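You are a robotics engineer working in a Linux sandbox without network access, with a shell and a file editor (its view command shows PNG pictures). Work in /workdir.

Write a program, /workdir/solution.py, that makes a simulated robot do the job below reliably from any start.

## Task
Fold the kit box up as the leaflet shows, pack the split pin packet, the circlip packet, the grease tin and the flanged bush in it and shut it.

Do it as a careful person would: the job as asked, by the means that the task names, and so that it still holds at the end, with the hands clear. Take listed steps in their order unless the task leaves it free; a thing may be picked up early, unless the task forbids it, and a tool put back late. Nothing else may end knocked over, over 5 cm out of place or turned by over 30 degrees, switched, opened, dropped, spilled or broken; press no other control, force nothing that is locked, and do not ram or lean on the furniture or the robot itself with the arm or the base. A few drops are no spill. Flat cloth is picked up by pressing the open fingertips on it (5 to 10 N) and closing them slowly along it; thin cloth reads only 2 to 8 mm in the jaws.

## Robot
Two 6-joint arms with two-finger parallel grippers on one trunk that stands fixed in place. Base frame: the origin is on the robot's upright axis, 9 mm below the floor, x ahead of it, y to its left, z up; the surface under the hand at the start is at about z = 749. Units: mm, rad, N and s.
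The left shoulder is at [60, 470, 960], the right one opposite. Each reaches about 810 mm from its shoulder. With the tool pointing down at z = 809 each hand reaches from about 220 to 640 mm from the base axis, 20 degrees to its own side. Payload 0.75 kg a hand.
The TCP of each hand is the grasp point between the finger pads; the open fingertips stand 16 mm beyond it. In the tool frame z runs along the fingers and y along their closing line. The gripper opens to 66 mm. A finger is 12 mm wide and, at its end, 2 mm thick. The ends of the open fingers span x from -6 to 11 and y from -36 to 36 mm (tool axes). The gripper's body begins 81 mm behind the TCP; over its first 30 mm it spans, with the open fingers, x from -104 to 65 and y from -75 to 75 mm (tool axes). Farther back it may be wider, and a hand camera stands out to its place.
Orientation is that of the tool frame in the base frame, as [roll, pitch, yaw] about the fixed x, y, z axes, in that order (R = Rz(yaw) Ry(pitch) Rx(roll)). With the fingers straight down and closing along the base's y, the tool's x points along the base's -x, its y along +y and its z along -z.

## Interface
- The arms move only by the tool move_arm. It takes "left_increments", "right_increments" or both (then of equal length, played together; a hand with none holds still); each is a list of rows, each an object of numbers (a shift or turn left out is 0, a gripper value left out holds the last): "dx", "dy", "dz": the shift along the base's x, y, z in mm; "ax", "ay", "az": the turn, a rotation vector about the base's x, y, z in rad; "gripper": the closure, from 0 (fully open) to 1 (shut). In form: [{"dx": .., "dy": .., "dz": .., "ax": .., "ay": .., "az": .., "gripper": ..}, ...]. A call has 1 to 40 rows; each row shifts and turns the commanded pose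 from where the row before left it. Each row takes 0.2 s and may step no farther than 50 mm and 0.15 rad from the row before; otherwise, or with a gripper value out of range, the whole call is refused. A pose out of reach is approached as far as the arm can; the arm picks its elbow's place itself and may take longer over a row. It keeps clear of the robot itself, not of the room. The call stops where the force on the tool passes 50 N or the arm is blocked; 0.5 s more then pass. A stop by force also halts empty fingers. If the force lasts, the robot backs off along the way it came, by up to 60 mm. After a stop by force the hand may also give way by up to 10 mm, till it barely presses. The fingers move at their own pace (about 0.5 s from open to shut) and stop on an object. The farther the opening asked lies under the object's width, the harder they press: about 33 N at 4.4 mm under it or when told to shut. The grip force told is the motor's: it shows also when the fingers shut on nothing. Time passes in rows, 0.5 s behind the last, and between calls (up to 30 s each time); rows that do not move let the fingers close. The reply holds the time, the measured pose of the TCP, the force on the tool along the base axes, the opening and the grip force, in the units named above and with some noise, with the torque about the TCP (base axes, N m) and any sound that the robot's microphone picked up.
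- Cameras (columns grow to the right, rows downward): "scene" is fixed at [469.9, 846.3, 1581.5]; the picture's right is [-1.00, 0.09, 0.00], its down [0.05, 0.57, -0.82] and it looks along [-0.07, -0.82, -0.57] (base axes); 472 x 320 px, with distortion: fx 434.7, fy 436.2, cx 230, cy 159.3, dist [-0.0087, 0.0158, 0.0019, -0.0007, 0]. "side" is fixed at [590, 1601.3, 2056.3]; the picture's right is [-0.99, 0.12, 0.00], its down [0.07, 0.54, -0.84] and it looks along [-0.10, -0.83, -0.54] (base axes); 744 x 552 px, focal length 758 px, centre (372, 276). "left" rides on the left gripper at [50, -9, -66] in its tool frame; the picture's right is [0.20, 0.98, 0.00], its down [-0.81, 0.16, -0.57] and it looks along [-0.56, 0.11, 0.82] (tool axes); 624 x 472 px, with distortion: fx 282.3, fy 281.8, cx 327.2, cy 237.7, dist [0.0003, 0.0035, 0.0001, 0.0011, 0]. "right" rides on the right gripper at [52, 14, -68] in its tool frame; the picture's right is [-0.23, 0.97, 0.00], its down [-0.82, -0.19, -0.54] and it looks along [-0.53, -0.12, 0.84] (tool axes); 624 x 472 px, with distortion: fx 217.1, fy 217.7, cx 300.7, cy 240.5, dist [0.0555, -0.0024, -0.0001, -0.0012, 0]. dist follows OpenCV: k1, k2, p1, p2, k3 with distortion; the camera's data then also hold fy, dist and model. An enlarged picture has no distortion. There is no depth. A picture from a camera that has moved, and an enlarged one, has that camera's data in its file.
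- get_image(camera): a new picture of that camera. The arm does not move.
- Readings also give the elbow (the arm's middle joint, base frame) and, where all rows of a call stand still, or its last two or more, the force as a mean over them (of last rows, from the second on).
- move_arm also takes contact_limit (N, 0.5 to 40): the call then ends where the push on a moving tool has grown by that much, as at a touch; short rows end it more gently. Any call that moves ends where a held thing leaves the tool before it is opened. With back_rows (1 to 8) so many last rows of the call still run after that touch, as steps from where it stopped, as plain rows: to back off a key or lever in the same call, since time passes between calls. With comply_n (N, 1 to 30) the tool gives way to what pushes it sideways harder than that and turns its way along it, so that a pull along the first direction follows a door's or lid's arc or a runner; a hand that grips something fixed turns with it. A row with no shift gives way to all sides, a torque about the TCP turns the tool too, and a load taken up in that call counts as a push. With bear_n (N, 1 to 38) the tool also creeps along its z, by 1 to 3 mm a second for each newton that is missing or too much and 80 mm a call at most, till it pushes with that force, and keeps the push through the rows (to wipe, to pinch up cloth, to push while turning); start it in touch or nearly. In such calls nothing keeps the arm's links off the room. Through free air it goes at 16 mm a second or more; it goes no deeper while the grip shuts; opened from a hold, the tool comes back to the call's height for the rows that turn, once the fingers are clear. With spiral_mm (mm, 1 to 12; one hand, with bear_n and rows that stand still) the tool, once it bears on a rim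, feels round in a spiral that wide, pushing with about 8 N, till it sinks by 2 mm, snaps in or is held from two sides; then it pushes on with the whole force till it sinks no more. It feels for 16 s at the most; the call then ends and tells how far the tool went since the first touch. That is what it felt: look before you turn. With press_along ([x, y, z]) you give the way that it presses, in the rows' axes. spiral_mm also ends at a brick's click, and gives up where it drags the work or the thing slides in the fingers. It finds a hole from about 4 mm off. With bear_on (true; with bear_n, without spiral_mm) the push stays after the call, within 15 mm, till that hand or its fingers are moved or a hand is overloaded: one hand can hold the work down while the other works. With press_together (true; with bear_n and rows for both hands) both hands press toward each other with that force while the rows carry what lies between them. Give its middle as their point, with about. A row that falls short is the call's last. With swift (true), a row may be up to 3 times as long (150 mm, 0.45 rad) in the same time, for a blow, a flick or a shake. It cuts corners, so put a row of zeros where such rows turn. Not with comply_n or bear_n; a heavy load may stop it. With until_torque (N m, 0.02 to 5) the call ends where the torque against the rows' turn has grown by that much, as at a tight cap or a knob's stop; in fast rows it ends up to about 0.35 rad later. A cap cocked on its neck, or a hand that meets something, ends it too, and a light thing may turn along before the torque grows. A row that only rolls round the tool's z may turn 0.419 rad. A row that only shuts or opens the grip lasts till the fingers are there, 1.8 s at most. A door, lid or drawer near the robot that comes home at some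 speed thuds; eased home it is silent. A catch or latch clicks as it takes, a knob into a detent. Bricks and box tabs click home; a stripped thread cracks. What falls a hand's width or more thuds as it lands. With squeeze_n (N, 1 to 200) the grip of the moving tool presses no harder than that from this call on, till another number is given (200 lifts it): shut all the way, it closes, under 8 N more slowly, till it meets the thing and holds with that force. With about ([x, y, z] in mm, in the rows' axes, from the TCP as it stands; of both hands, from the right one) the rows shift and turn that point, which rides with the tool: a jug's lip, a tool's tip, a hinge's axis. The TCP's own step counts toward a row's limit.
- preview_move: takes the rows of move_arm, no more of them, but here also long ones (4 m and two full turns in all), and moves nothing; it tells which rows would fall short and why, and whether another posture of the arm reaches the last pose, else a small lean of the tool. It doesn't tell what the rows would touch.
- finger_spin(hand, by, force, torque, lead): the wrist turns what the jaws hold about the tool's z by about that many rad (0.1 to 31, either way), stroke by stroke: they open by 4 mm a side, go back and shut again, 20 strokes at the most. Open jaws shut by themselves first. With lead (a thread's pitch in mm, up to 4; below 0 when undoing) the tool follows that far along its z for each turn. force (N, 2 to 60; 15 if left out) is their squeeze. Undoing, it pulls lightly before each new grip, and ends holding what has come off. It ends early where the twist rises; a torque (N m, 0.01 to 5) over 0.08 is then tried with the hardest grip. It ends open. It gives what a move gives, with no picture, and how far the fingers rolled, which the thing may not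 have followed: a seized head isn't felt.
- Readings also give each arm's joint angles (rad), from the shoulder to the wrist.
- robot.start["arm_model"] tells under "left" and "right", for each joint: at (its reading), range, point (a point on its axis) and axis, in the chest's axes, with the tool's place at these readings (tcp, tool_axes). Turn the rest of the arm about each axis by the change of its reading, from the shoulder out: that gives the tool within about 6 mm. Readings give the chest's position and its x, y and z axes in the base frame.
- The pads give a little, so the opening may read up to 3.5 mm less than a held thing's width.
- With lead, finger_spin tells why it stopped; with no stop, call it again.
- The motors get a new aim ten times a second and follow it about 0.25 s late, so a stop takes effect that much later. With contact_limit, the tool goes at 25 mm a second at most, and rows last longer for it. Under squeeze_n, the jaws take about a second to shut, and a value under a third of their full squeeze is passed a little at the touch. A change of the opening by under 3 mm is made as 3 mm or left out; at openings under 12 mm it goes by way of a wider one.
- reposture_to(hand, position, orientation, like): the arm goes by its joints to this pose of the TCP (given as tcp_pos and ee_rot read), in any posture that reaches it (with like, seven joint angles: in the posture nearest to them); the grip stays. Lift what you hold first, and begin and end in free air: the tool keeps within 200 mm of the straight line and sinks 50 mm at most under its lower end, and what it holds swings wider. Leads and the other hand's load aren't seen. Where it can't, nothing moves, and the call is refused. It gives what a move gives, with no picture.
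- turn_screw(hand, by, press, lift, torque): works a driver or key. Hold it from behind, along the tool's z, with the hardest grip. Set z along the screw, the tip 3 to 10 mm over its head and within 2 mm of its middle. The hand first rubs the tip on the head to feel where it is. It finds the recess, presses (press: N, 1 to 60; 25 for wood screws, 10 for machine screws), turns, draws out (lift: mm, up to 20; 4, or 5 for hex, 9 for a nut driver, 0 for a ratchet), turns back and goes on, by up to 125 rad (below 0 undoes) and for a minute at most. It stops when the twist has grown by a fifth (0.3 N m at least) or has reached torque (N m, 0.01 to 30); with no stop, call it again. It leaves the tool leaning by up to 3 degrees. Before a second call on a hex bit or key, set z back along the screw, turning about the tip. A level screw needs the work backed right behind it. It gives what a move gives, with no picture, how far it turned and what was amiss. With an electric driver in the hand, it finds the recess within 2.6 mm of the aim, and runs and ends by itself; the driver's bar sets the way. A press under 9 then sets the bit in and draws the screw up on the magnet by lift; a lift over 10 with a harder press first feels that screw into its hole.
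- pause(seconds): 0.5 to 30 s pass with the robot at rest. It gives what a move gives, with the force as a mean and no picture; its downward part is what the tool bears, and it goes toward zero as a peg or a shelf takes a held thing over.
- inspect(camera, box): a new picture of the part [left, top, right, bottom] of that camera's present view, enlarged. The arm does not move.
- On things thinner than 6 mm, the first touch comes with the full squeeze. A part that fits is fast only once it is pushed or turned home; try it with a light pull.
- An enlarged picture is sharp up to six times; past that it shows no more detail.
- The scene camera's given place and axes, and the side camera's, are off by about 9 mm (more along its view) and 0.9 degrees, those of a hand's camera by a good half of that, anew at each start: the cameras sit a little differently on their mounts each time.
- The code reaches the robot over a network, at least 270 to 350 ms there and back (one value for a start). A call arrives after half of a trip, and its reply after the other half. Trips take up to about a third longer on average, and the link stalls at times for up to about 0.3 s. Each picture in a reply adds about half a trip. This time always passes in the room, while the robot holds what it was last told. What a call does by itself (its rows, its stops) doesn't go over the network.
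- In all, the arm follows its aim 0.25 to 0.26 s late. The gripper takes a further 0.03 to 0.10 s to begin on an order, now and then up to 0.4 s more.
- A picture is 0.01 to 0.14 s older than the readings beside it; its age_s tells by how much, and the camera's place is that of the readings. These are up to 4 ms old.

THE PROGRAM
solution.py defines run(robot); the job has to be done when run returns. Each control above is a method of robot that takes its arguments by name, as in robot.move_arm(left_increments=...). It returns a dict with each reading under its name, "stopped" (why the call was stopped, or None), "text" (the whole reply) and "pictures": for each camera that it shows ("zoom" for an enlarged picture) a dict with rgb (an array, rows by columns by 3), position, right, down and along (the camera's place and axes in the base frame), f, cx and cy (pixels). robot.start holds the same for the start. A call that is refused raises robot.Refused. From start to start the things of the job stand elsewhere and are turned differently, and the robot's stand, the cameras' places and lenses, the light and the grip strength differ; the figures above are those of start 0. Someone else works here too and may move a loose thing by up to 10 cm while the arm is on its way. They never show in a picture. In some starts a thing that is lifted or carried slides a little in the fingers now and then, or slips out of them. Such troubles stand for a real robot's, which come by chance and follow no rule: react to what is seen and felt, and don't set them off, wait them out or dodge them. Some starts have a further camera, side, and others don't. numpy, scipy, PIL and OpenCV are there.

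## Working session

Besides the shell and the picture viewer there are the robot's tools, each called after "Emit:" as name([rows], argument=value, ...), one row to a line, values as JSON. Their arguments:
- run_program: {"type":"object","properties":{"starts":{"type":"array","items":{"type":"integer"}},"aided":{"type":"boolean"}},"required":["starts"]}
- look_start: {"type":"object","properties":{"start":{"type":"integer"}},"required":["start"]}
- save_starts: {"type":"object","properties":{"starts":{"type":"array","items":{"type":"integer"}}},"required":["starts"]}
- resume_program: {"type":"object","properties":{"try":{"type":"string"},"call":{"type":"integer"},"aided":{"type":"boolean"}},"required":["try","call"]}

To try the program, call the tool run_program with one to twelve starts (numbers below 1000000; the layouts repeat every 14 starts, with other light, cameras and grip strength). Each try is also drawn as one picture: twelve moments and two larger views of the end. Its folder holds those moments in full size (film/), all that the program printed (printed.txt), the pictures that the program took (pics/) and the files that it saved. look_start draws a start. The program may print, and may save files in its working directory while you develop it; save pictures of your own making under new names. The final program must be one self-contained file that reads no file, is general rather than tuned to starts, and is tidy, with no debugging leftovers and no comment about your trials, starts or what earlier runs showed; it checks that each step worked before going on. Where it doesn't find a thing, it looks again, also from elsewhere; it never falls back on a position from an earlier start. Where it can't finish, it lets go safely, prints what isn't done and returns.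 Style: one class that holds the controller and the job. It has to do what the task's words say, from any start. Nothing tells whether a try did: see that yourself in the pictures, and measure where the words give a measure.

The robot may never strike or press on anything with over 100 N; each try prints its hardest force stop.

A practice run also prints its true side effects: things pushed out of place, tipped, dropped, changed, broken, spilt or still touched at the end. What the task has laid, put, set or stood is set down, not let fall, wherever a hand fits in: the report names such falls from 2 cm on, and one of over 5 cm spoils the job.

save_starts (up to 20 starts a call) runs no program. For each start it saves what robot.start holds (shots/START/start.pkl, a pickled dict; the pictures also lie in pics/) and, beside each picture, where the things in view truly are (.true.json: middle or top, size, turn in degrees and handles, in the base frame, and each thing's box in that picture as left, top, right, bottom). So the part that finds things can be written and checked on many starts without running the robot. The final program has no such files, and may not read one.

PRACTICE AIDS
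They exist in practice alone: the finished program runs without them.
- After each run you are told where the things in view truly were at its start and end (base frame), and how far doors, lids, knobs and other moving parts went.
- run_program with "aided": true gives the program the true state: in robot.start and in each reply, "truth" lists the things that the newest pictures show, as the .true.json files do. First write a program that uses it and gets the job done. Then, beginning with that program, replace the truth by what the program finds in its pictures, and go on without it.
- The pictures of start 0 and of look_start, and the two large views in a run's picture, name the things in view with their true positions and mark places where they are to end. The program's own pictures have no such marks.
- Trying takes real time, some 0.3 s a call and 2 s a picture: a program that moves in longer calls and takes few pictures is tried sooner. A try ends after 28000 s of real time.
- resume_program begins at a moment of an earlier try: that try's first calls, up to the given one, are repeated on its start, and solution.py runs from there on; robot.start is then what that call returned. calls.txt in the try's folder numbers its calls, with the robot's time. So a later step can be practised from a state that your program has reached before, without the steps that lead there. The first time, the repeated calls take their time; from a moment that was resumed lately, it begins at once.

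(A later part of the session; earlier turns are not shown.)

```bash
cd /workdir; sed -n 1,400p dev/core.py
```

```text
import copy
import itertools
import re

import cv2
import numpy as np
from scipy.ndimage import map_coordinates
from scipy.optimize import least_squares
from scipy.signal import fftconvolve
from scipy.spatial import ConvexHull
from scipy.spatial.transform import Rotation

inv, norm, rad, deg = np.linalg.inv, np.linalg.norm, np.radians, np.degrees
EX, EY, EZ = np.eye(3)


def rx(a):
    c, s = np.cos(a), np.sin(a)
    return np.array([[1, 0, 0], [0, c, -s], [0, s, c]])


def ry(a):
    c, s = np.cos(a), np.sin(a)
    return np.array([[c, 0, s], [0, 1, 0], [-s, 0, c]])


def rz(a):
    c, s = np.cos(a), np.sin(a)
    return np.array([[c, -s, 0], [s, c, 0], [0, 0, 1]])


def turn(vector):
    return cv2.Rodrigues(np.array(vector, float))[0]


def turn_of(matrix):
    return Rotation.from_matrix(matrix).as_rotvec()


def pose(rotation=None, place=(0, 0, 0)):
    frame = np.eye(4)
    frame[:3, 3] = place
    if rotation is not None:
        frame[:3, :3] = rotation
    return frame


def put(frame, points):
    return np.asarray(points, float) @ frame[:3, :3].T + frame[:3, 3]


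def unit(vector):
    vector = np.asarray(vector, float)
    return vector / np.maximum(norm(vector, axis=-1, keepdims=True), 1e-9)


def heading(frame):
    return np.arctan2(frame[1, 0], frame[0, 0])


def blend(first, second, share):
    swing = turn(share * turn_of(second[:3, :3] @ first[:3, :3].T))
    return pose(swing @ first[:3, :3], first[:3, 3] + share * (second[:3, 3] - first[:3, 3]))


def lattice(spans, step):
    axes = [np.linspace(low, high, int(np.ceil((high - low) / step)) + 1) for low, high in spans]
    return np.stack(np.meshgrid(*axes, indexing='ij'), -1).reshape(-1, len(spans))


def sample(image, pixels):
    return map_coordinates(image, [pixels[..., 1], pixels[..., 0]], order=1, mode='constant')


# The arms. Joint angles are mirrored for the left arm so that both share one model.
HANDS = {'left': -1, 'right': 1}
OTHER = {'left': 'right', 'right': 'left'}
UPPER_ARM, FOREARM, HAND = np.array([59.55, 0, 300]), 300.0, 199.8
LOW = np.array([-3.05, -1.81, 0.25, -3.05, -1.83, -3.05])
HIGH = np.array([3.05, 1.22, 3.10, 3.05, 2.19, 3.05])
GIVE = np.array([18, 4, 4, 40, 15, 40]) * 1e-3      # rad per N m
TIP = pose(place=(4.2, 0, 16))                         # the fingertips in the tool frame
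OPEN = 66.0
FINGER = np.array([(x, y, z) for z, xs, ys in (
    (16, (-2, 10), (0, 2)), (-32, (-18, 21), (3, 22)), (-50, (-25, 29), (5, 26)),
    (-62, (-25, 27), (5, 26)), (-80, (-20, 15), (5, 26))) for x in xs for y in ys], float)
FINGER_FACES = np.unique(ConvexHull(FINGER).equations.round(3), axis=0)
BLOCKS = np.array([((-38, 32), (-75, 75), (-112, -81)), ((-106, -30), (-25, 25), (-135, -84)),
                   ((-32, 32), (-38, 38), (-225, -110)), ((36, 68), (-32, 32), (-92, -56))], float)
BALL = 34 * np.r_[np.eye(3), -np.eye(3), unit(list(itertools.product((1, -1), repeat=3)))]
PLATFORM = lattice([(-200, 184), (-620, 620), (772, 838)], 2000)
SHELL = np.concatenate([lattice(block, 30) for block in BLOCKS])

# The blank, in its own frame: x to the right, y toward the lid, z up from the bench.
# Each panel: its parent, a point on its crease, the crease's axis and its outline.
CARD = 3.0
BENCH = 742.0                                          # a first guess; the cameras measure it


def both_halves(half):
    return half + [(-x, y) for x, y in reversed(half)]


PANELS = {
    'floor': (None, None, None, both_halves([(101.5, -71.5), (101.5, 71.5)])),
    'front': ('floor', (0, -71.5), -EX, both_halves([(103, -120.7), (103, -77.5), (101.5, -71.5)])),
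    'top': ('front', (0, -120.7), -EX, both_halves([(99, -127.7), (99, -120.7)])),
    'inner': ('top', (0, -127.7), -EX, both_halves(
        [(39, -174.8), (41, -177.7), (71, -177.7), (73, -174.8), (96.4, -174.8), (99, -127.7)])),
    'back': ('floor', (0, 71.5), EX, both_halves([(101.3, 71.5), (101.3, 120.7)])),
    'lid': ('back', (0, 120.7), EX, both_halves([(97, 120.7), (97, 254.2)])),
    'flap': ('lid', (0, 254.2), EX, both_halves([(92.4, 254.2), (80.3, 294.3)])),
}
for _s in (1, -1):
    for _name, _parent, _point, _axis, _outline in (
            ('side', 'floor', (101.5, 0), -_s * EY,
             [(101.5, -68.2), (150.7, -68.2), (150.7, 68.2), (101.5, 68.2)]),
            ('front ear', ('side', _s), (126.7, -68.2), -EX,
             [(104.5, -128.4), (138.8, -128.4), (148.7, -108.3), (148.7, -68.2), (104.5, -68.2)]),
            ('back ear', ('side', _s), (126.7, 68.2), EX,
             [(104.5, 68.2), (148.7, 68.2), (148.7, 104.3), (138.8, 124.5), (104.5, 124.5)]),
            ('wing', 'lid', (97, 187), -_s * EY,
             [(97, 126.8), (104.2, 128), (113.4, 133.7), (122.6, 144.1), (130.6, 157.1),
              (137.8, 171.3), (137.8, 231.2), (97, 247.3)])):
        PANELS[_name, _s] = (_parent, (_s * _point[0], _point[1]), _axis,
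                             [(_s * x, y) for x, y in _outline][::_s])
CREASES = [name for name in PANELS if name != 'floor']


def rim_points():
    """Points round each panel: its number, the place, the way out, and the number of the panel creased there."""
    for number, (name, panel) in enumerate(PANELS.items()):
        ring = np.pad(panel[3], ((0, 0), (0, 1)))
        for a, b in zip(ring, np.roll(ring, -1, 0)):
            length, way = norm(b - a), unit(b - a)
            out = np.cross(way, EZ)
            crease = sum(k for k, (parent, point, axis, _) in enumerate(PANELS.values())
                         if k and (parent == name or k == number) and abs(axis @ way) > .99 and abs((a[:2] - point) @ out[:2]) < 1)
            for along in np.linspace(2.5, length - 2.5, int(length / 5) + 1) if length > 8 else ():
                yield number, a + along * way, out, crease


RIMS = [np.array(column) for column in zip(*rim_points())]
BOUNDS = np.array([np.resize(ConvexHull(panel[3]).equations, (8, 3)) for panel in PANELS.values()])


class Core:
    """Controller."""
    squeeze = 200
    dry = clicked = False

    def __init__(self, robot):
        self.robot = robot
        self.now = robot.start
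        chest = np.array(robot.start['chest position'])
        self.shoulder = {h: chest + robot.start['arm_model'][h]['point'][1] for h in HANDS}
        self.zero = {h: np.zeros(6) for h in HANDS}          # true joint angles less the readings
        self.mount = {}                                      # each hand camera in its tool frame
        self.aim = {h: pose(place=8 * EZ) @ self.reading(h) for h in HANDS}      # the commanded pose
        self.drift = {h: np.zeros(6) for h in HANDS}         # the way each joint last moved
        self.push = {h: np.zeros(3) for h in HANDS}
        self.width = {h: self.now[h + '_gripper_width'] for h in HANDS}
        self.goal = {h: self.joints(h) for h in HANDS}
        self.lag, self.lag_spread = {}, {}
        for hand in HANDS:
            self.lag[hand] = np.r_[np.zeros(6), 2.5, 2, 6, 1.5, 3, 4, 2, 4, 2, 1.4, np.zeros(6)]
            spread = np.r_[3, 3, 4, 15, 15, 8, .5, .5, 5, 1, 2, 2, 1, 2, 1, .4, np.ones(6)]
            self.lag_spread[hand] = np.diag(spread ** 2)
            self.mount[hand] = inv(self.reading(hand)) @ self.lens_pose(robot.start['pictures'][hand])
        self.fixed = {name: self.lens_pose(shot) for name, shot in robot.start['pictures'].items()
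                      if name not in HANDS}
        self.lens = {name: {k: v for k, v in shot.items() if k != 'rgb'}
                     for name, shot in robot.start['pictures'].items()}
        self.box = None
        self.fold = dict.fromkeys(CREASES, 0.0)

    # ------------------------------------------------------------------ kinematics

    def chain(self, hand, q):
        """The joints' axes, a point on each axis, and the tool frame."""
        waist = rz(q[0])
        elbow = self.shoulder[hand] + waist @ ry(q[1]) @ UPPER_ARM
        fore = waist @ ry(q[1] + q[2]) @ rz(q[3])
        wrist = elbow + FOREARM * fore[:, 2]
        tool = fore @ ry(q[4]) @ rz(q[5])
        axes = np.array([EZ, waist[:, 1], waist[:, 1], fore[:, 2], fore[:, 1], tool[:, 2]])
        points = np.array([self.shoulder[hand]] * 2 + [elbow] + [wrist] * 3)
        return axes, points, pose(tool, wrist + HAND * tool[:, 2])

    def solve(self, hand, tool, near):
        """The joint angles nearest to `near` for a tool frame; out of reach, the stretched arm."""
        wrist = tool[:3, 3] - HAND * tool[:3, 2] - self.shoulder[hand]
        upper, crank = norm(UPPER_ARM), np.arctan2(UPPER_ARM[0], UPPER_ARM[2])
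        bend = np.arccos(np.clip((wrist @ wrist - upper ** 2 - FOREARM ** 2) / (2 * upper * FOREARM), -1, 1))
        lean = (np.arctan2(np.hypot(*wrist[:2]), wrist[2])
                - np.arctan2(FOREARM * np.sin(bend), upper + FOREARM * np.cos(bend)))
        waist = np.arctan2(wrist[1], wrist[0])
        m = (rz(waist) @ ry(lean + bend)).T @ tool[:3, :3]
        q = np.array([waist, lean - crank, bend + crank, np.arctan2(m[1, 2], m[0, 2]),
                      np.arccos(np.clip(m[2, 2], -1, 1)), np.arctan2(m[2, 1], -m[2, 0])])
        if near is None:
            return q
        flipped = q + [0, 0, 0, np.pi, -2 * q[4], np.pi]
        options = [near + (x - near + np.pi) % (2 * np.pi) - np.pi for x in (q, flipped)]
        return min(options, key=lambda x: np.abs(x - near).sum())

    def reading(self, hand):
        return pose(Rotation.from_euler('xyz', self.now[hand + '_ee_rot']).as_matrix(),
                    self.now[hand + '_tcp_pos'])

    def joints(self, hand):
        if self.dry:
            return self.goal[hand]
        s = HANDS[hand]
        told = np.delete(self.now[hand + '_joint angles'], 2) * [s, 1, 1, s, 1, s]
        tool = self.reading(hand)
        axes, points, model = self.chain(hand, told)
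        miss = np.r_[(tool[:3, 3] - model[:3, 3]) / .1, turn_of(tool[:3, :3] @ model[:3, :3].T) / 1e-3]
        slope = np.r_[np.cross(axes, model[:3, 3] - points).T / .1, axes.T / 1e-3]
        return told + np.linalg.solve(slope.T @ slope + np.eye(6) / 7e-4 ** 2, slope.T @ miss)

    def tip_at(self, hand, q):
        return self.chain(hand, q + self.zero[hand])[2] @ TIP

    def joints_for(self, hand, tip, near):
        zero = self.zero[hand]
        return self.solve(hand, tip @ inv(TIP), None if near is None else near + zero) - zero

    def tip(self, hand):
        """Where the fingertips truly are."""
        return self.tip_at(hand, self.joints(hand))

    def wanted(self, hand):
        """Where the fingertips were last sent."""
        return self.tip_at(hand, self.goal[hand])

    # ------------------------------------------------------------------ motion

    def lag_terms(self, hand, q, drift, relief=0):
        """Maps the lag model (aim offset, sag, friction, local rest) to each joint's lag in rad."""
        axes, points, tool = self.chain(hand, q)
        weights = ((1, .79, .27 * points[1] + .73 * points[2]), (2, .73, .37 * points[2] + .63 * points[3]),
                   (5, .96, put(tool, (-15, 0, -106))))
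        load = np.zeros(6)
        for last, mass, place in weights:
            load[:last + 1] += (np.cross(place - points, -9.81e-3 * mass * EZ) * axes).sum(1)[:last + 1]
        slope = np.r_[np.cross(axes, tool[:3, 3] - points).T * 1e-3, axes.T * .2]
        offset = np.linalg.solve(slope.T @ slope + 1e-4 * np.eye(6), slope.T) * [1, 1, 1, .2, .2, .2]
        return 1e-3 * np.c_[offset, np.diag(load)[:, [1, 2, 4]], -np.diag(drift),
                            -np.eye(6)[1] * drift * np.abs(load - relief), np.eye(6)]

    def learn_lag(self, hand, travel):
        """Kalman update of the lag model from an arm at rest in free air."""
        q = self.joints(hand)
        terms = self.lag_terms(hand, q, self.drift[hand])
        axes, points, tool = self.chain(hand, q)
        slope = np.r_[np.cross(axes, tool[:3, 3] - points).T / .6, axes.T / 4e-3]
        miss = slope @ (q - self.solve(hand, self.aim[hand], q) - terms @ self.lag[hand])
        terms = slope @ terms
        spread = self.lag_spread[hand]
        spread[-6:, -6:] += np.diag([1, 2, 3, 2, 2, 2]) ** 2 * min(1, .1 + 3 * travel)
        gain = spread @ terms.T @ inv(terms @ spread @ terms.T + np.eye(6))
        self.lag[hand] = self.lag[hand] + gain @ miss
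        self.lag_spread[hand] = spread - gain @ terms @ spread
        self.advance(hand, self.lag[hand][:6] * np.repeat((1, 1e-3), 3))
        self.lag[hand][:6] = 0

    def advance(self, hand, step):
        self.aim[hand] = pose(turn(step[3:]) @ self.aim[hand][:3, :3], self.aim[hand][:3, 3] + step[:3])

    def row(self, hand, q, push, width):
        """The rows that bring the joints to q, with the fingertips pushing as asked."""
        self.drift[hand] = np.clip(self.drift[hand] + (q - self.goal[hand]) / 8e-4, -1, 1)
        self.goal[hand], self.push[hand], self.width[hand] = q, push, width
        axes, points, tool = self.chain(hand, q)
        torque = np.cross(axes, (tool @ TIP)[:3, 3] - points) @ push * 1e-3
        order = q - self.lag_terms(hand, q, self.drift[hand], torque) @ self.lag[hand] + GIVE * torque
        aim, last = self.chain(hand, order)[2], self.aim[hand]
        step = np.r_[aim[:3, 3] - last[:3, 3], turn_of(aim[:3, :3] @ last[:3, :3].T)]
        step /= max(1, norm(step[:3]) / 45, norm(step[3:]) / .14)
        self.advance(hand, step)
        row = dict(zip(('dx', 'dy', 'dz', 'ax', 'ay', 'az'), step.tolist()))
        return dict(row, gripper=float(np.clip(1 - width / OPEN, 0, 1)))

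    def play(self, tracks, free=True):
        """Plays one list of (joints, push, width) for each hand, a row for each entry."""
        if self.dry:
            for hand, track in tracks.items():
                self.goal[hand], self.push[hand], self.width[hand] = track[-1]
            return
        before, length, done = dict(self.goal), max(map(len, tracks.values())), 0
        while done < length:
            count = -(-(length - done) // -(-(length - done) // 40))
            rows = {hand + '_increments': [self.row(hand, *track[min(done + k, len(track) - 1)]) for k in range(count)]
                    for hand, track in tracks.items()}
            self.now = self.robot.move_arm(**rows, squeeze_n=self.squeeze)
            self.clicked |= 'click' in self.now['text']
            fault = self.now['stopped']
            if fault:
                for hand in HANDS:
                    if hand in tracks or hand + ' hand' in fault:
                        self.resume(hand, hand + ' hand' in fault)
                slip = re.search(r'row (\d+).*left the tool', fault)
                if not slip:
                    raise RuntimeError(f"a move was {fault.split(' (the')[0]}")
                print('  slip stop', slip[1])
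                count = int(slip[1]) - (done + int(slip[1]) == length)
            done += count
        for hand in tracks:
            if hand + ' hand out of reach' in self.now['text']:
                print('  out of reach', hand)
                self.resume(hand, False)
                if norm((self.tip(hand) - self.tip_at(hand, tracks[hand][-1][0]))[:3, 3]) > 12:
                    raise RuntimeError(f'the {hand} hand fell short')
            elif free and norm(self.push[hand]) < .01:
                self.learn_lag(hand, np.abs(self.goal[hand] - before[hand]).max())

    def resume(self, hand, reset):
        """Takes the commanded pose up again after a stop: it was reset to the reading, or is reckoned from it."""
        q = self.goal[hand] = self.joints(hand)
        self.push[hand], self.aim[hand] = np.zeros(3), self.reading(hand)
        if not reset:
            self.aim[hand] = self.chain(hand, q - self.lag_terms(hand, q, self.drift[hand]) @ self.lag[hand])[2]
            self.lag_spread[hand][:6, :6] += np.diag([6, 6, 6, 20, 20, 20]) ** 2

    def track(self, hand, tips, speed, push=None, width=None):
        """Rows through the fingertip poses, eased in and out; push and width change on the way."""
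        rate, last = min(.55, speed / 60), self.wanted(hand)
        postures, places, times = [self.goal[hand]], [-1], [0]
        for index, tip in enumerate(tips):
            length, angle = norm(tip[:3, 3] - last[:3, 3]), norm(turn_of(tip[:3, :3] @ last[:3, :3].T))
            count = int(max(length / 8, angle / .03)) + 1
            for share in np.arange(1, count + 1) / count:
                q = self.joints_for(hand, blend(last, tip, share), postures[-1])
                times.append(times[-1] + max(length / count / speed, angle / count / rate,
                                             np.abs(q - postures[-1]).max() / rate / 1.2, 1e-3))
                postures.append(q)
                places.append(index - 1 + share)
            last = tip
        postures = np.array(postures)
        if (postures[1:] < LOW).any() or (postures[1:] > HIGH).any():
            raise RuntimeError(f'the {hand} hand cannot reach')
        count = int(np.ceil(times[-1] / .2)) + 2
        pace = np.minimum(1, np.minimum(np.arange(1, count + 1) / 2, np.arange(count, 0, -1) / 3))
        pushes = np.vstack([self.push[hand], self.push[hand] if push is None else push])
        widths = np.atleast_1d(self.width[hand] if width is None else width)
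        rows = []
        for share in np.cumsum(pace) / pace.sum():
            place = np.interp(share * times[-1], times, places)
            stage = share if len(pushes) == 2 else place + 1
            rows.append((np.array([np.interp(share * times[-1], times, column) for column in postures.T]),
                         np.array([np.interp(stage, np.arange(len(pushes)), column) for column in pushes.T]),
                         np.interp(place, np.arange(len(widths)), widths)))
        return rows

    def move(self, hand, *tips, speed=100, push=None, width=None, free=True):
        self.play({hand: self.track(hand, tips or [self.wanted(hand)], speed, push, width)}, free)

    def settle(self, hand, within=1.0):
        for _ in range(3):
            if norm(self.tip(hand)[:3, 3] - self.wanted(hand)[:3, 3]) < within:
                break
            goal, self.goal[hand] = self.goal[hand], self.joints(hand)
            self.play({hand: [(goal, self.push[hand], self.width[hand])]})

    def wait(self, seconds):
        if not self.dry:
            self.now = self.robot.pause(seconds=seconds)

    def swing(self, hand, q, width=None):
        """Goes through free air by the joints."""
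        start = self.goal[hand]
        tips = [self.tip_at(hand, start + share * (q - start)) for share in np.linspace(0, 1, 13)[1:]]
        self.move(hand, *tips, speed=170, width=width)

    # ------------------------------------------------------------------ cameras

    @staticmethod
    def lens_pose(shot):
        u, _, v = np.linalg.svd(np.c_[shot['right'], shot['down'], shot['along']])
        return pose(u @ v, shot['position'])

    @staticmethod
    def pixels(shot, points):
        """Projects points given in the camera's frame."""
        depth = np.maximum(points[..., 2], 1e-3)
        x, y = points[..., 0] / depth, points[..., 1] / depth
        k = shot.get('dist', np.zeros(5))
        r = np.minimum(x * x + y * y, 3.5)
        gain = 1 + r * (k[0] + r * (k[1] + r * k[4]))
        a, b = np.clip(x, -2, 2), np.clip(y, -2, 2)
        u = x * gain + 2 * k[2] * a * b + k[3] * (r + 2 * a * a)
        v = y * gain + 2 * k[3] * a * b + k[2] * (r + 2 * b * b)
        return np.stack([shot['f'] * u + shot['cx'], shot.get('fy', shot['f']) * v + shot['cy']], -1)

    def hulls(self, hand, q, width):
        """The arm as convex lumps, each given by its corners."""
        _, points, tool = self.chain(hand, q + self.zero[hand])
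        crank = points[1] + rz(q[0]) @ ry(q[1]) @ (UPPER_ARM * EZ)
        return ([put(tool, (FINGER + width / 2 * EY) * [1, s, 1]) for s in (1, -1)]
```

```bash
cd /workdir; cat tmp/st.py tmp/sum.py tmp/ed.py tmp/mont.py
```

```text
import sys,re,glob
# st.py run step(s) pattern [starts]: lines of full.txt within these steps
steps=sys.argv[2].split(',');pat=re.compile(sys.argv[3])
for d in sorted(glob.glob(f'/workdir/runs/{sys.argv[1]}_start*')):
    n=d.split('start')[1]
    if sys.argv[4:] and n not in sys.argv[4:]: continue
    on=False;print('==',n)
    for l in open(d+'/full.txt'):
        m=re.match(r'STEP (\d+).*call (\d+)',l)
        if m: on=m[1] in steps or '@'+m[2] in steps
        elif on and pat.search(l):
            l=re.sub(r'-?\d+\.\d*',lambda x:str(round(float(x[0]))) if not x[0].startswith('0.') or len(x[0])<4 else x[0],l)
            print(re.sub(r'\[ ','[',' '.join(l.split())).replace(' y0 t0','').replace(' y-0 t0','').replace('box[0 0 0]','')[:200])
import sys,glob,re
for d in sorted(glob.glob(f'/workdir/runs/{sys.argv[1]}_start*')):
    n=int(d.split('start')[1]);o=f'{n}(L{n%14}):'
    for l in open(d+'/full.txt'):
        m=re.match(r'STEP (\d+).*call (\d+)',l)
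        if m: o+=f' {m[1]}'+(f'@{m[2]}' if int(m[1])>5 else '')
        elif 'move to' in l: o+='m'
        elif 'BADPOSE' in l: o+=' <'+re.search(r'BADPOSE.*?\] \S+',l)[0]+'>'
        elif 'slip stop' in l or 'out of reach' in l or 'SOUND' in l and 'click' not in l: o+=' <'+l.strip()[:50]+'>'
        elif not l.startswith((' ','[','MARK','blank','calib')): o+=' <<'+l.strip()[:150]+'>>'
    print(o)
def sub(path,*pairs):
    t=open(path).read()
    for a,b in zip(pairs[::2],pairs[1::2]):
        if isinstance(a,tuple):
            i=t.index(a[0]);j=t.index(a[1],i+1);t=t[:i]+b+t[j:]
        else:
            assert t.count(a)==1,(t.count(a),a);t=t.replace(a,b)
    open(path,'w').write(t)
import sys
from PIL import Image, ImageDraw
def mont(fs,out,n=3,s=1.0,label=True):
    ims=[Image.open(f).convert('RGB') for f in fs]
    ims=[im.resize((int(im.size[0]*s),int(im.size[1]*s)),Image.LANCZOS) for im in ims]
    w=max(i.size[0] for i in ims);h=max(i.size[1] for i in ims)
    W=Image.new('RGB',(w*n,h*((len(ims)+n-1)//n)))
    for i,im in enumerate(ims):
        W.paste(im,((i%n)*w,(i//n)*h))
        if label: ImageDraw.Draw(W).text(((i%n)*w+3,(i//n)*h+3),fs[i].replace('runs/','').replace('pics/','')[-40:],fill=(255,255,0))
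    W.save(out)
if __name__=='__main__':
    mont(sys.argv[4:],sys.argv[1],int(sys.argv[2]),float(sys.argv[3]))
```

```bash
cd /workdir; python tmp/st.py 078 7 'front:|hook|ridge|look|SOUND|lock' 141 143 151 | cut -c1-190
```

```text
== 141
[393] look 0.59: 
[403] front:  front=25 inner=4 top=54 | l [-85 -96 69] e[0 0 1] F[1 -1 -5] w66 g1 | r [21 11 4] e[1 1 -1] F[2 -1 28] w66 g0
[404] front:  Lfe=100 Rfe=100 front=87 inner=7 top=65 | l [-85 -32 88] e[0 0 6] F[-1 -5 9] w65 g0 | r [21 12 4] e[1 2 -1] F[1 -1 25] w66 g0
[408] look 0.53 BAD Lfe 79/101 BAD Rfe 80/100: 
[414] look 0.57 BAD Lfe 79/101 BAD Rfe 94/101:  top=67
[419] hook: box[-1 -1 0] Lfe=90 Ls=90 Rfe=90 Rs=90 front=89 inner=55 top=96 | r [56 -61 16] e[1 -5 2] F[0 -3 8] w35 g4
[421] hook: box[-3 4 0] front=90 inner=110 top=70 | r [54 -65 14 ] e[-1 2 2] F[0 2 7] w11 g30
[427] look 0.54 BAD top 35/70 BAD Rs 82/89: box[1 -1 0]
[430] ridge: box[1 -1 1] | l [-63 -51 51] e[0 -1 0] F[0 -2 12] w0 g24 | r [57 -69 15] e[-1 -1 2] F[2 1 -2] w8 g20
[432] ridge: box[1 -1 0] inner=105 top=76 | l [-62 -52 50] e[0 -1 -1] F[0 4 20] w0 g23 | r [57 -69 13] e[0 -2 1] F[-3 -1 3] w8 g20
SOUND 434 heard: click, click
[434] ridge: box[1 -1 0] inner=100 top=81 | l [-62 -52 50 ] e[0 -2 -1] F[1 2 26] w0 g23 | r [58 -70 13] e[0 -2 0] F[-2 0 8] w9 g20
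[436] ridge: box[2 -1 0] inner=97 | l [-62 -51 50] e[1 -1 -2] F[0 -2 14] w0 g23 | r [61 -68 9] e[3 -1 -4] F[0 0 -2] w14 g0
[444] look 0.52 BAD Rfe 105/90 BAD top 61/82 BAD inner 89/97: box[1 0 0] y1 t0
== 143
[322] front:  front=22 inner=3 top=66 | l [-84 -96 69] e[1 0 -1 ] F[0 -2 -3] w66 g0 | r [21 12 4 ] e[1 2 0] F[4 0 35] w66 g0
[323] front: box[-1 1 0] Lfe=102 Rfe=101 front=72 inner=8 top=86 | l [-84 -34 88] e[1 0 5] F[0 -4 11] w65 g0 | r [21 12 4] e[1 2 0] F[3 -1 32] w66 g0
[327] look 0.55 BAD Lfe 78/102 BAD inner 0/8 BAD Rfe 77/102 BAD top 97/87: box[-1 0 0]
[328] front: box[-1 0 0] Lfe=117 Ls=87 Rfe=116 Rs=87 front=82 top=88 | l [-84 -26 84] e[1 -1 0] F[1 -5 8] w65 g0 | r [21 11 4 ] e[1 2 0] F[2 0 34] w66 g0
[332] look 0.58 BAD Lfe 78/117 BAD Rs 75/87 BAD Rfe 78/116: box[-1 0 0]
[338] look 0.60 BAD Lfe 78/118 BAD Rfe 78/117: box[-1 0 0]
lock the front wall: a move was stopped in row 13 (right hand): the force on the tool passed its limit at 52 N
[351] look 0.58: box[-1 0 0] Lfe=79 Ls=82 Rfe=80 Rs=81 front=47 inner=2 top=55
[377] look 0.62: box[-1 0 0]
[390] front: box[-1 0 0] Lfe=85 Ls=78 Rfe=85 Rs=78 front=72 top=62 | l [-87 -55 86] e[-2 2 2 ] F[1 -5 3] w66 g0 | r [23 12 4] e[3 2 0] F[3 0 24] w66 g0
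[391] front: box[-1 0 0] Lfe=110 Ls=82 Rfe=110 Rs=82 front=93 top=67 | l [-87 -34 84] e[-2 -1 2] F[1 -8 11] w65 g0 | r [23 13 4] e[3 3 0] F[2 0 26] w66 g0
[395] look 0.50 BAD Lfe 85/111 BAD Rfe 81/111:  top=71
[396] front:  Lfe=103 Rfe=104 front=87 top=77 | l [-85 -40 84] e[-1 -1 1] F[-1 3 7] w65 g0 | r [24 12 4] e[3 3 0] F[4 2 29] w66 g0
[400] look 0.52 BAD Lfe 85/103 BAD Rfe 81/103: 
[406] look 0.65 BAD Lfe 85/104 BAD Rfe 81/104:  Rs=83
[411] hook: box[0 2 0] Lfe=90 Ls=90 Rfe=90 Rs=90 front=90 inner=55 top=96 | r [58 -60 17 ] e[1 -3 2] F[0 -1 8] w35 g2
[413] hook: box[2 10 0] y-4 t0 inner=110 top=70 | r [54 -64 17] e[-2 2 5] F[4 4 12] w11 g33
[418] look 0.60 BAD inner 114/108 BAD top 55/73: box[0 -1 0] inner=108 top=73
SOUND 422 heard: click, click
[422] ridge: box[0 -1 0] inner=100 top=81 | l [-63 -51 52 ] e[0 -2 -1] F[0 2 13] w0 g0 | r [57 -69 15 ] e[-3 0 2] F[0 0 4] w9 g7
[424] ridge: box[0 -1 1] y0 t1 inner=87 top=92 | l [-64 -52 50] e[0 -2 -2] F[-1 4 20] w0 g0 | r [60 -69 13] e[0 0 0] F[2 2 -1] w14 g0
[432] look 0.61 BAD top 53/94 BAD inner 96/85:  inner=85 top=94
== 151
[333] look 0.69: 
[345] look 0.61: 
[355] look 0.61: 
[367] look 0.65: 
[375] front: box[-1 0 0] front=28 inner=5 top=58 | l [-86 -92 69] e[-1 4 3] F[-1 -2 -4] w66 g0 | r [21 12 6] e[1 2 0] F[6 3 35] w66 g0
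[376] front: box[-1 0 0] Lfe=107 Rfe=102 front=88 top=63 | l [-86 -34 88] e[-1 1 4] F[1 -4 10] w64 g0 | r [21 12 6] e[1 2 0] F[6 1 31] w66 g0
[380] look 0.59 BAD Lfe 80/107 BAD Rfe 78/103: box[0 1 0]
[386] look 0.64 BAD Lfe 81/108 BAD Rfe 88/103: box[0 1 0] top=64
lock the front wall: a move was stopped in row 16 (right hand): the force on the tool passed its limit at 52 N
[400] look 0.61 BAD inner -0/13 BAD Rfe 88/80 BAD top 67/48 BAD Lfe 89/80:  Lfe=80 Ls=81 Rfe=80 front=52 inner=13 top=48
[429] look 0.64 BAD inner 0/13 BAD top 62/48:  y-1 t0
[439] front:  y-1 t0 Lfe=84 Ls=77 Rfe=84 Rs=78 front=70 top=62 | l [-86 -53 90] e[-1 2 4] F[0 -6 3] w66 g0 | r [23 11 5] e[3 1 0] F[5 1 31] w65 g0
[440] front:  y-1 t0 Lfe=108 Ls=80 Rfe=107 Rs=81 front=90 inner=15 | l [-85 -34 86 ] e[0 1 2] F[1 -1 9] w64 g0 | r [23 11 5] e[3 1 0] F[4 0 29] w65 g0
[444] look 0.64 BAD Lfe 81/108 BAD inner 24/15 BAD Rfe 80/107 BAD top 56/62: box[1 0 0]
[445] front: box[1 0 0] Lfe=103 Rfe=101 front=85 top=67 | l [-84 -38 86] e[0 0 2] F[-1 3 6] w64 g0 | r [24 11 5] e[3 1 0] F[4 2 31] w65 g0
[449] look 0.62 BAD Lfe 81/103 BAD inner 6/15 BAD Rfe 80/101 BAD top 77/67: box[1 0 0] y-1 t0
[455] look 0.56 BAD Lfe 80/103 BAD inner 8/16 BAD top 77/68 BAD Rfe 80/102: box[0 1 0] y-1 t0
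[462] hook: box[-1 1 0] y-1 t0 Lfe=90 Ls=90 Rfe=91 Rs=90 front=90 inner=53 top=96 | r [56 -61 18] e[-1 -4 3] F[0 -2 10] w36 g6
[464] hook: box[-1 1 0] inner=64 top=94 | r [56 -63 18] e[0 3 5] F[9 8 23] w28 g22
[469] look 0.55 BAD inner 115/78 BAD top 70/86 BAD Rs 82/89:  front=89 inner=78 top=86
[473] ridge:  | l [-65 -52 48] e[0 -3 -3] F[2 -4 15] w0 g0 | r [57 -65 17] e[0 0 4] F[3 2 10] w20 g7
[475] ridge:  | l [-66 -52 48] e[0 -3 -3] F[0 4 22] w0 g0 | r [57 -66 17] e[0 0 4] F[3 2 19] w21 g7
[477] ridge:  | l [-66 -52 48] e[0 -3 -3] F[0 5 32] w0 g0 | r [56 -66 16] e[-1 0 4 ] F[3 2 25] w21 g8
[479] ridge:  | l [-66 -52 48] e[0 -3 -3] F[1 -2 14] w0 g0 | r [56 -66 16] e[-1 0 4] F[4 4 16] w20 g21
[482] ridge:  | l [-66 -52 48] e[0 -3 -3] F[0 2 33] w0 g0 | r [56 -65 15] e[-1 0 3] F[4 3 9] w21 g6
lock the front wall: the tabs did not click
[492] look 0.51 BAD inner 115/46 BAD Rfe 90/80 BAD Lfe 90/81 BAD top 21/55: box[0 -1 0] Lfe=81 Ls=81 Rfe=80 Rs=81 front=52 inner=46 top=55
[523] front: box[1 -2 0] Lfe=88 Rfe=88 front=63 top=57 | l [-84 -55 86] e[1 1 1] F[1 -5 3] w66 g0 | r [22 12 4] e[2 2 0] F[5 0 25] w66 g0
[524] front: box[1 -2 0] Lfe=99 Rfe=99 front=72 | l [-83 -46 86] e[2 -3 -4] F[2 -5 7] w65 g0 | r [22 12 4] e[2 2 0] F[4 1 24] w66 g0
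[528] look 0.64 BAD Lfe 89/99 BAD inner 82/45 BAD Rfe 90/99 BAD top 21/56: box[0 -1 0]
[529] front: box[0 -1 0] Lfe=110 Ls=83 Rfe=110 Rs=83 front=81 | l [-84 -36 84] e[2 -3 -6] F[2 -5 6] w65 g0 | r [21 13 4] e[2 2 0] F[4 1 23] w66 g0
[533] look 0.67 BAD Lfe 89/110 BAD inner 90/44 BAD Rfe 90/111 BAD top 10/56: 
[539] look 0.65 BAD Lfe 89/110 BAD inner 89/44 BAD top 13/57 BAD Rfe 90/111: box[-1 0 0]
lock the front wall: a move was stopped in row 18 (right hand): the force on the tool passed its limit at 53 N
[554] look 0.61 BAD inner 88/47 BAD Rfe 90/80 BAD top 12/55 BAD Lfe 89/81: box[0 -1 0] y-1 t0 Lfe=81 Ls=81 Rfe=80 Rs=81 front=52 top=55
[585] front: box[0 -2 0] Lfe=89 Rfe=89 front=64 | l [-81 -54 82 ] e[-2 0 -1] F[1 -6 2] w66 g0 | r [23 13 5] e[3 3 0] F[2 2 24] w66 g0
[586] front: box[0 -2 0] Lfe=102 Rfe=103 front=74 | l [-81 -44 82] e[-1 -3 -5] F[2 -7 7] w65 g0 | r [23 13 5] e[3 3 0] F[2 1 23] w66 g0
[590] look 0.63 BAD Lfe 89/102 BAD inner 92/45 BAD top 9/56 BAD Rfe 90/103: box[0 -1 0]
[591] front: box[0 -1 0] Lfe=109 Ls=83 Rfe=110 Rs=83 front=79 | l [-81 -38 81] e[-1 -3 -6 ] F[3 -6 7] w65 g0 | r [22 14 5] e[3 3 0] F[2 1 24] w66 g0
[595] look 0.58 BAD Lfe 89/109 BAD inner 81/44 BAD Rfe 90/110 BAD top 4/57: 
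[601] look 0.64 BAD Lfe 89/109 BAD inner 90/44 BAD top 11/57 BAD Rfe 90/110: box[-1 0 0] y-1 t0 top=57
lock the front wall: a move was stopped in row 19 (right hand): the force on the tool passed its limit at 57 N
[617] look 0.42 BAD inner 91/48 BAD Rfe 90/80 BAD top 11/55 BAD Lfe 89/81: box[1 -1 0] Lfe=81 Ls=81 Rfe=80 Rs=81 front=52 inner=48 top=55
FAILED lock the front wall
```

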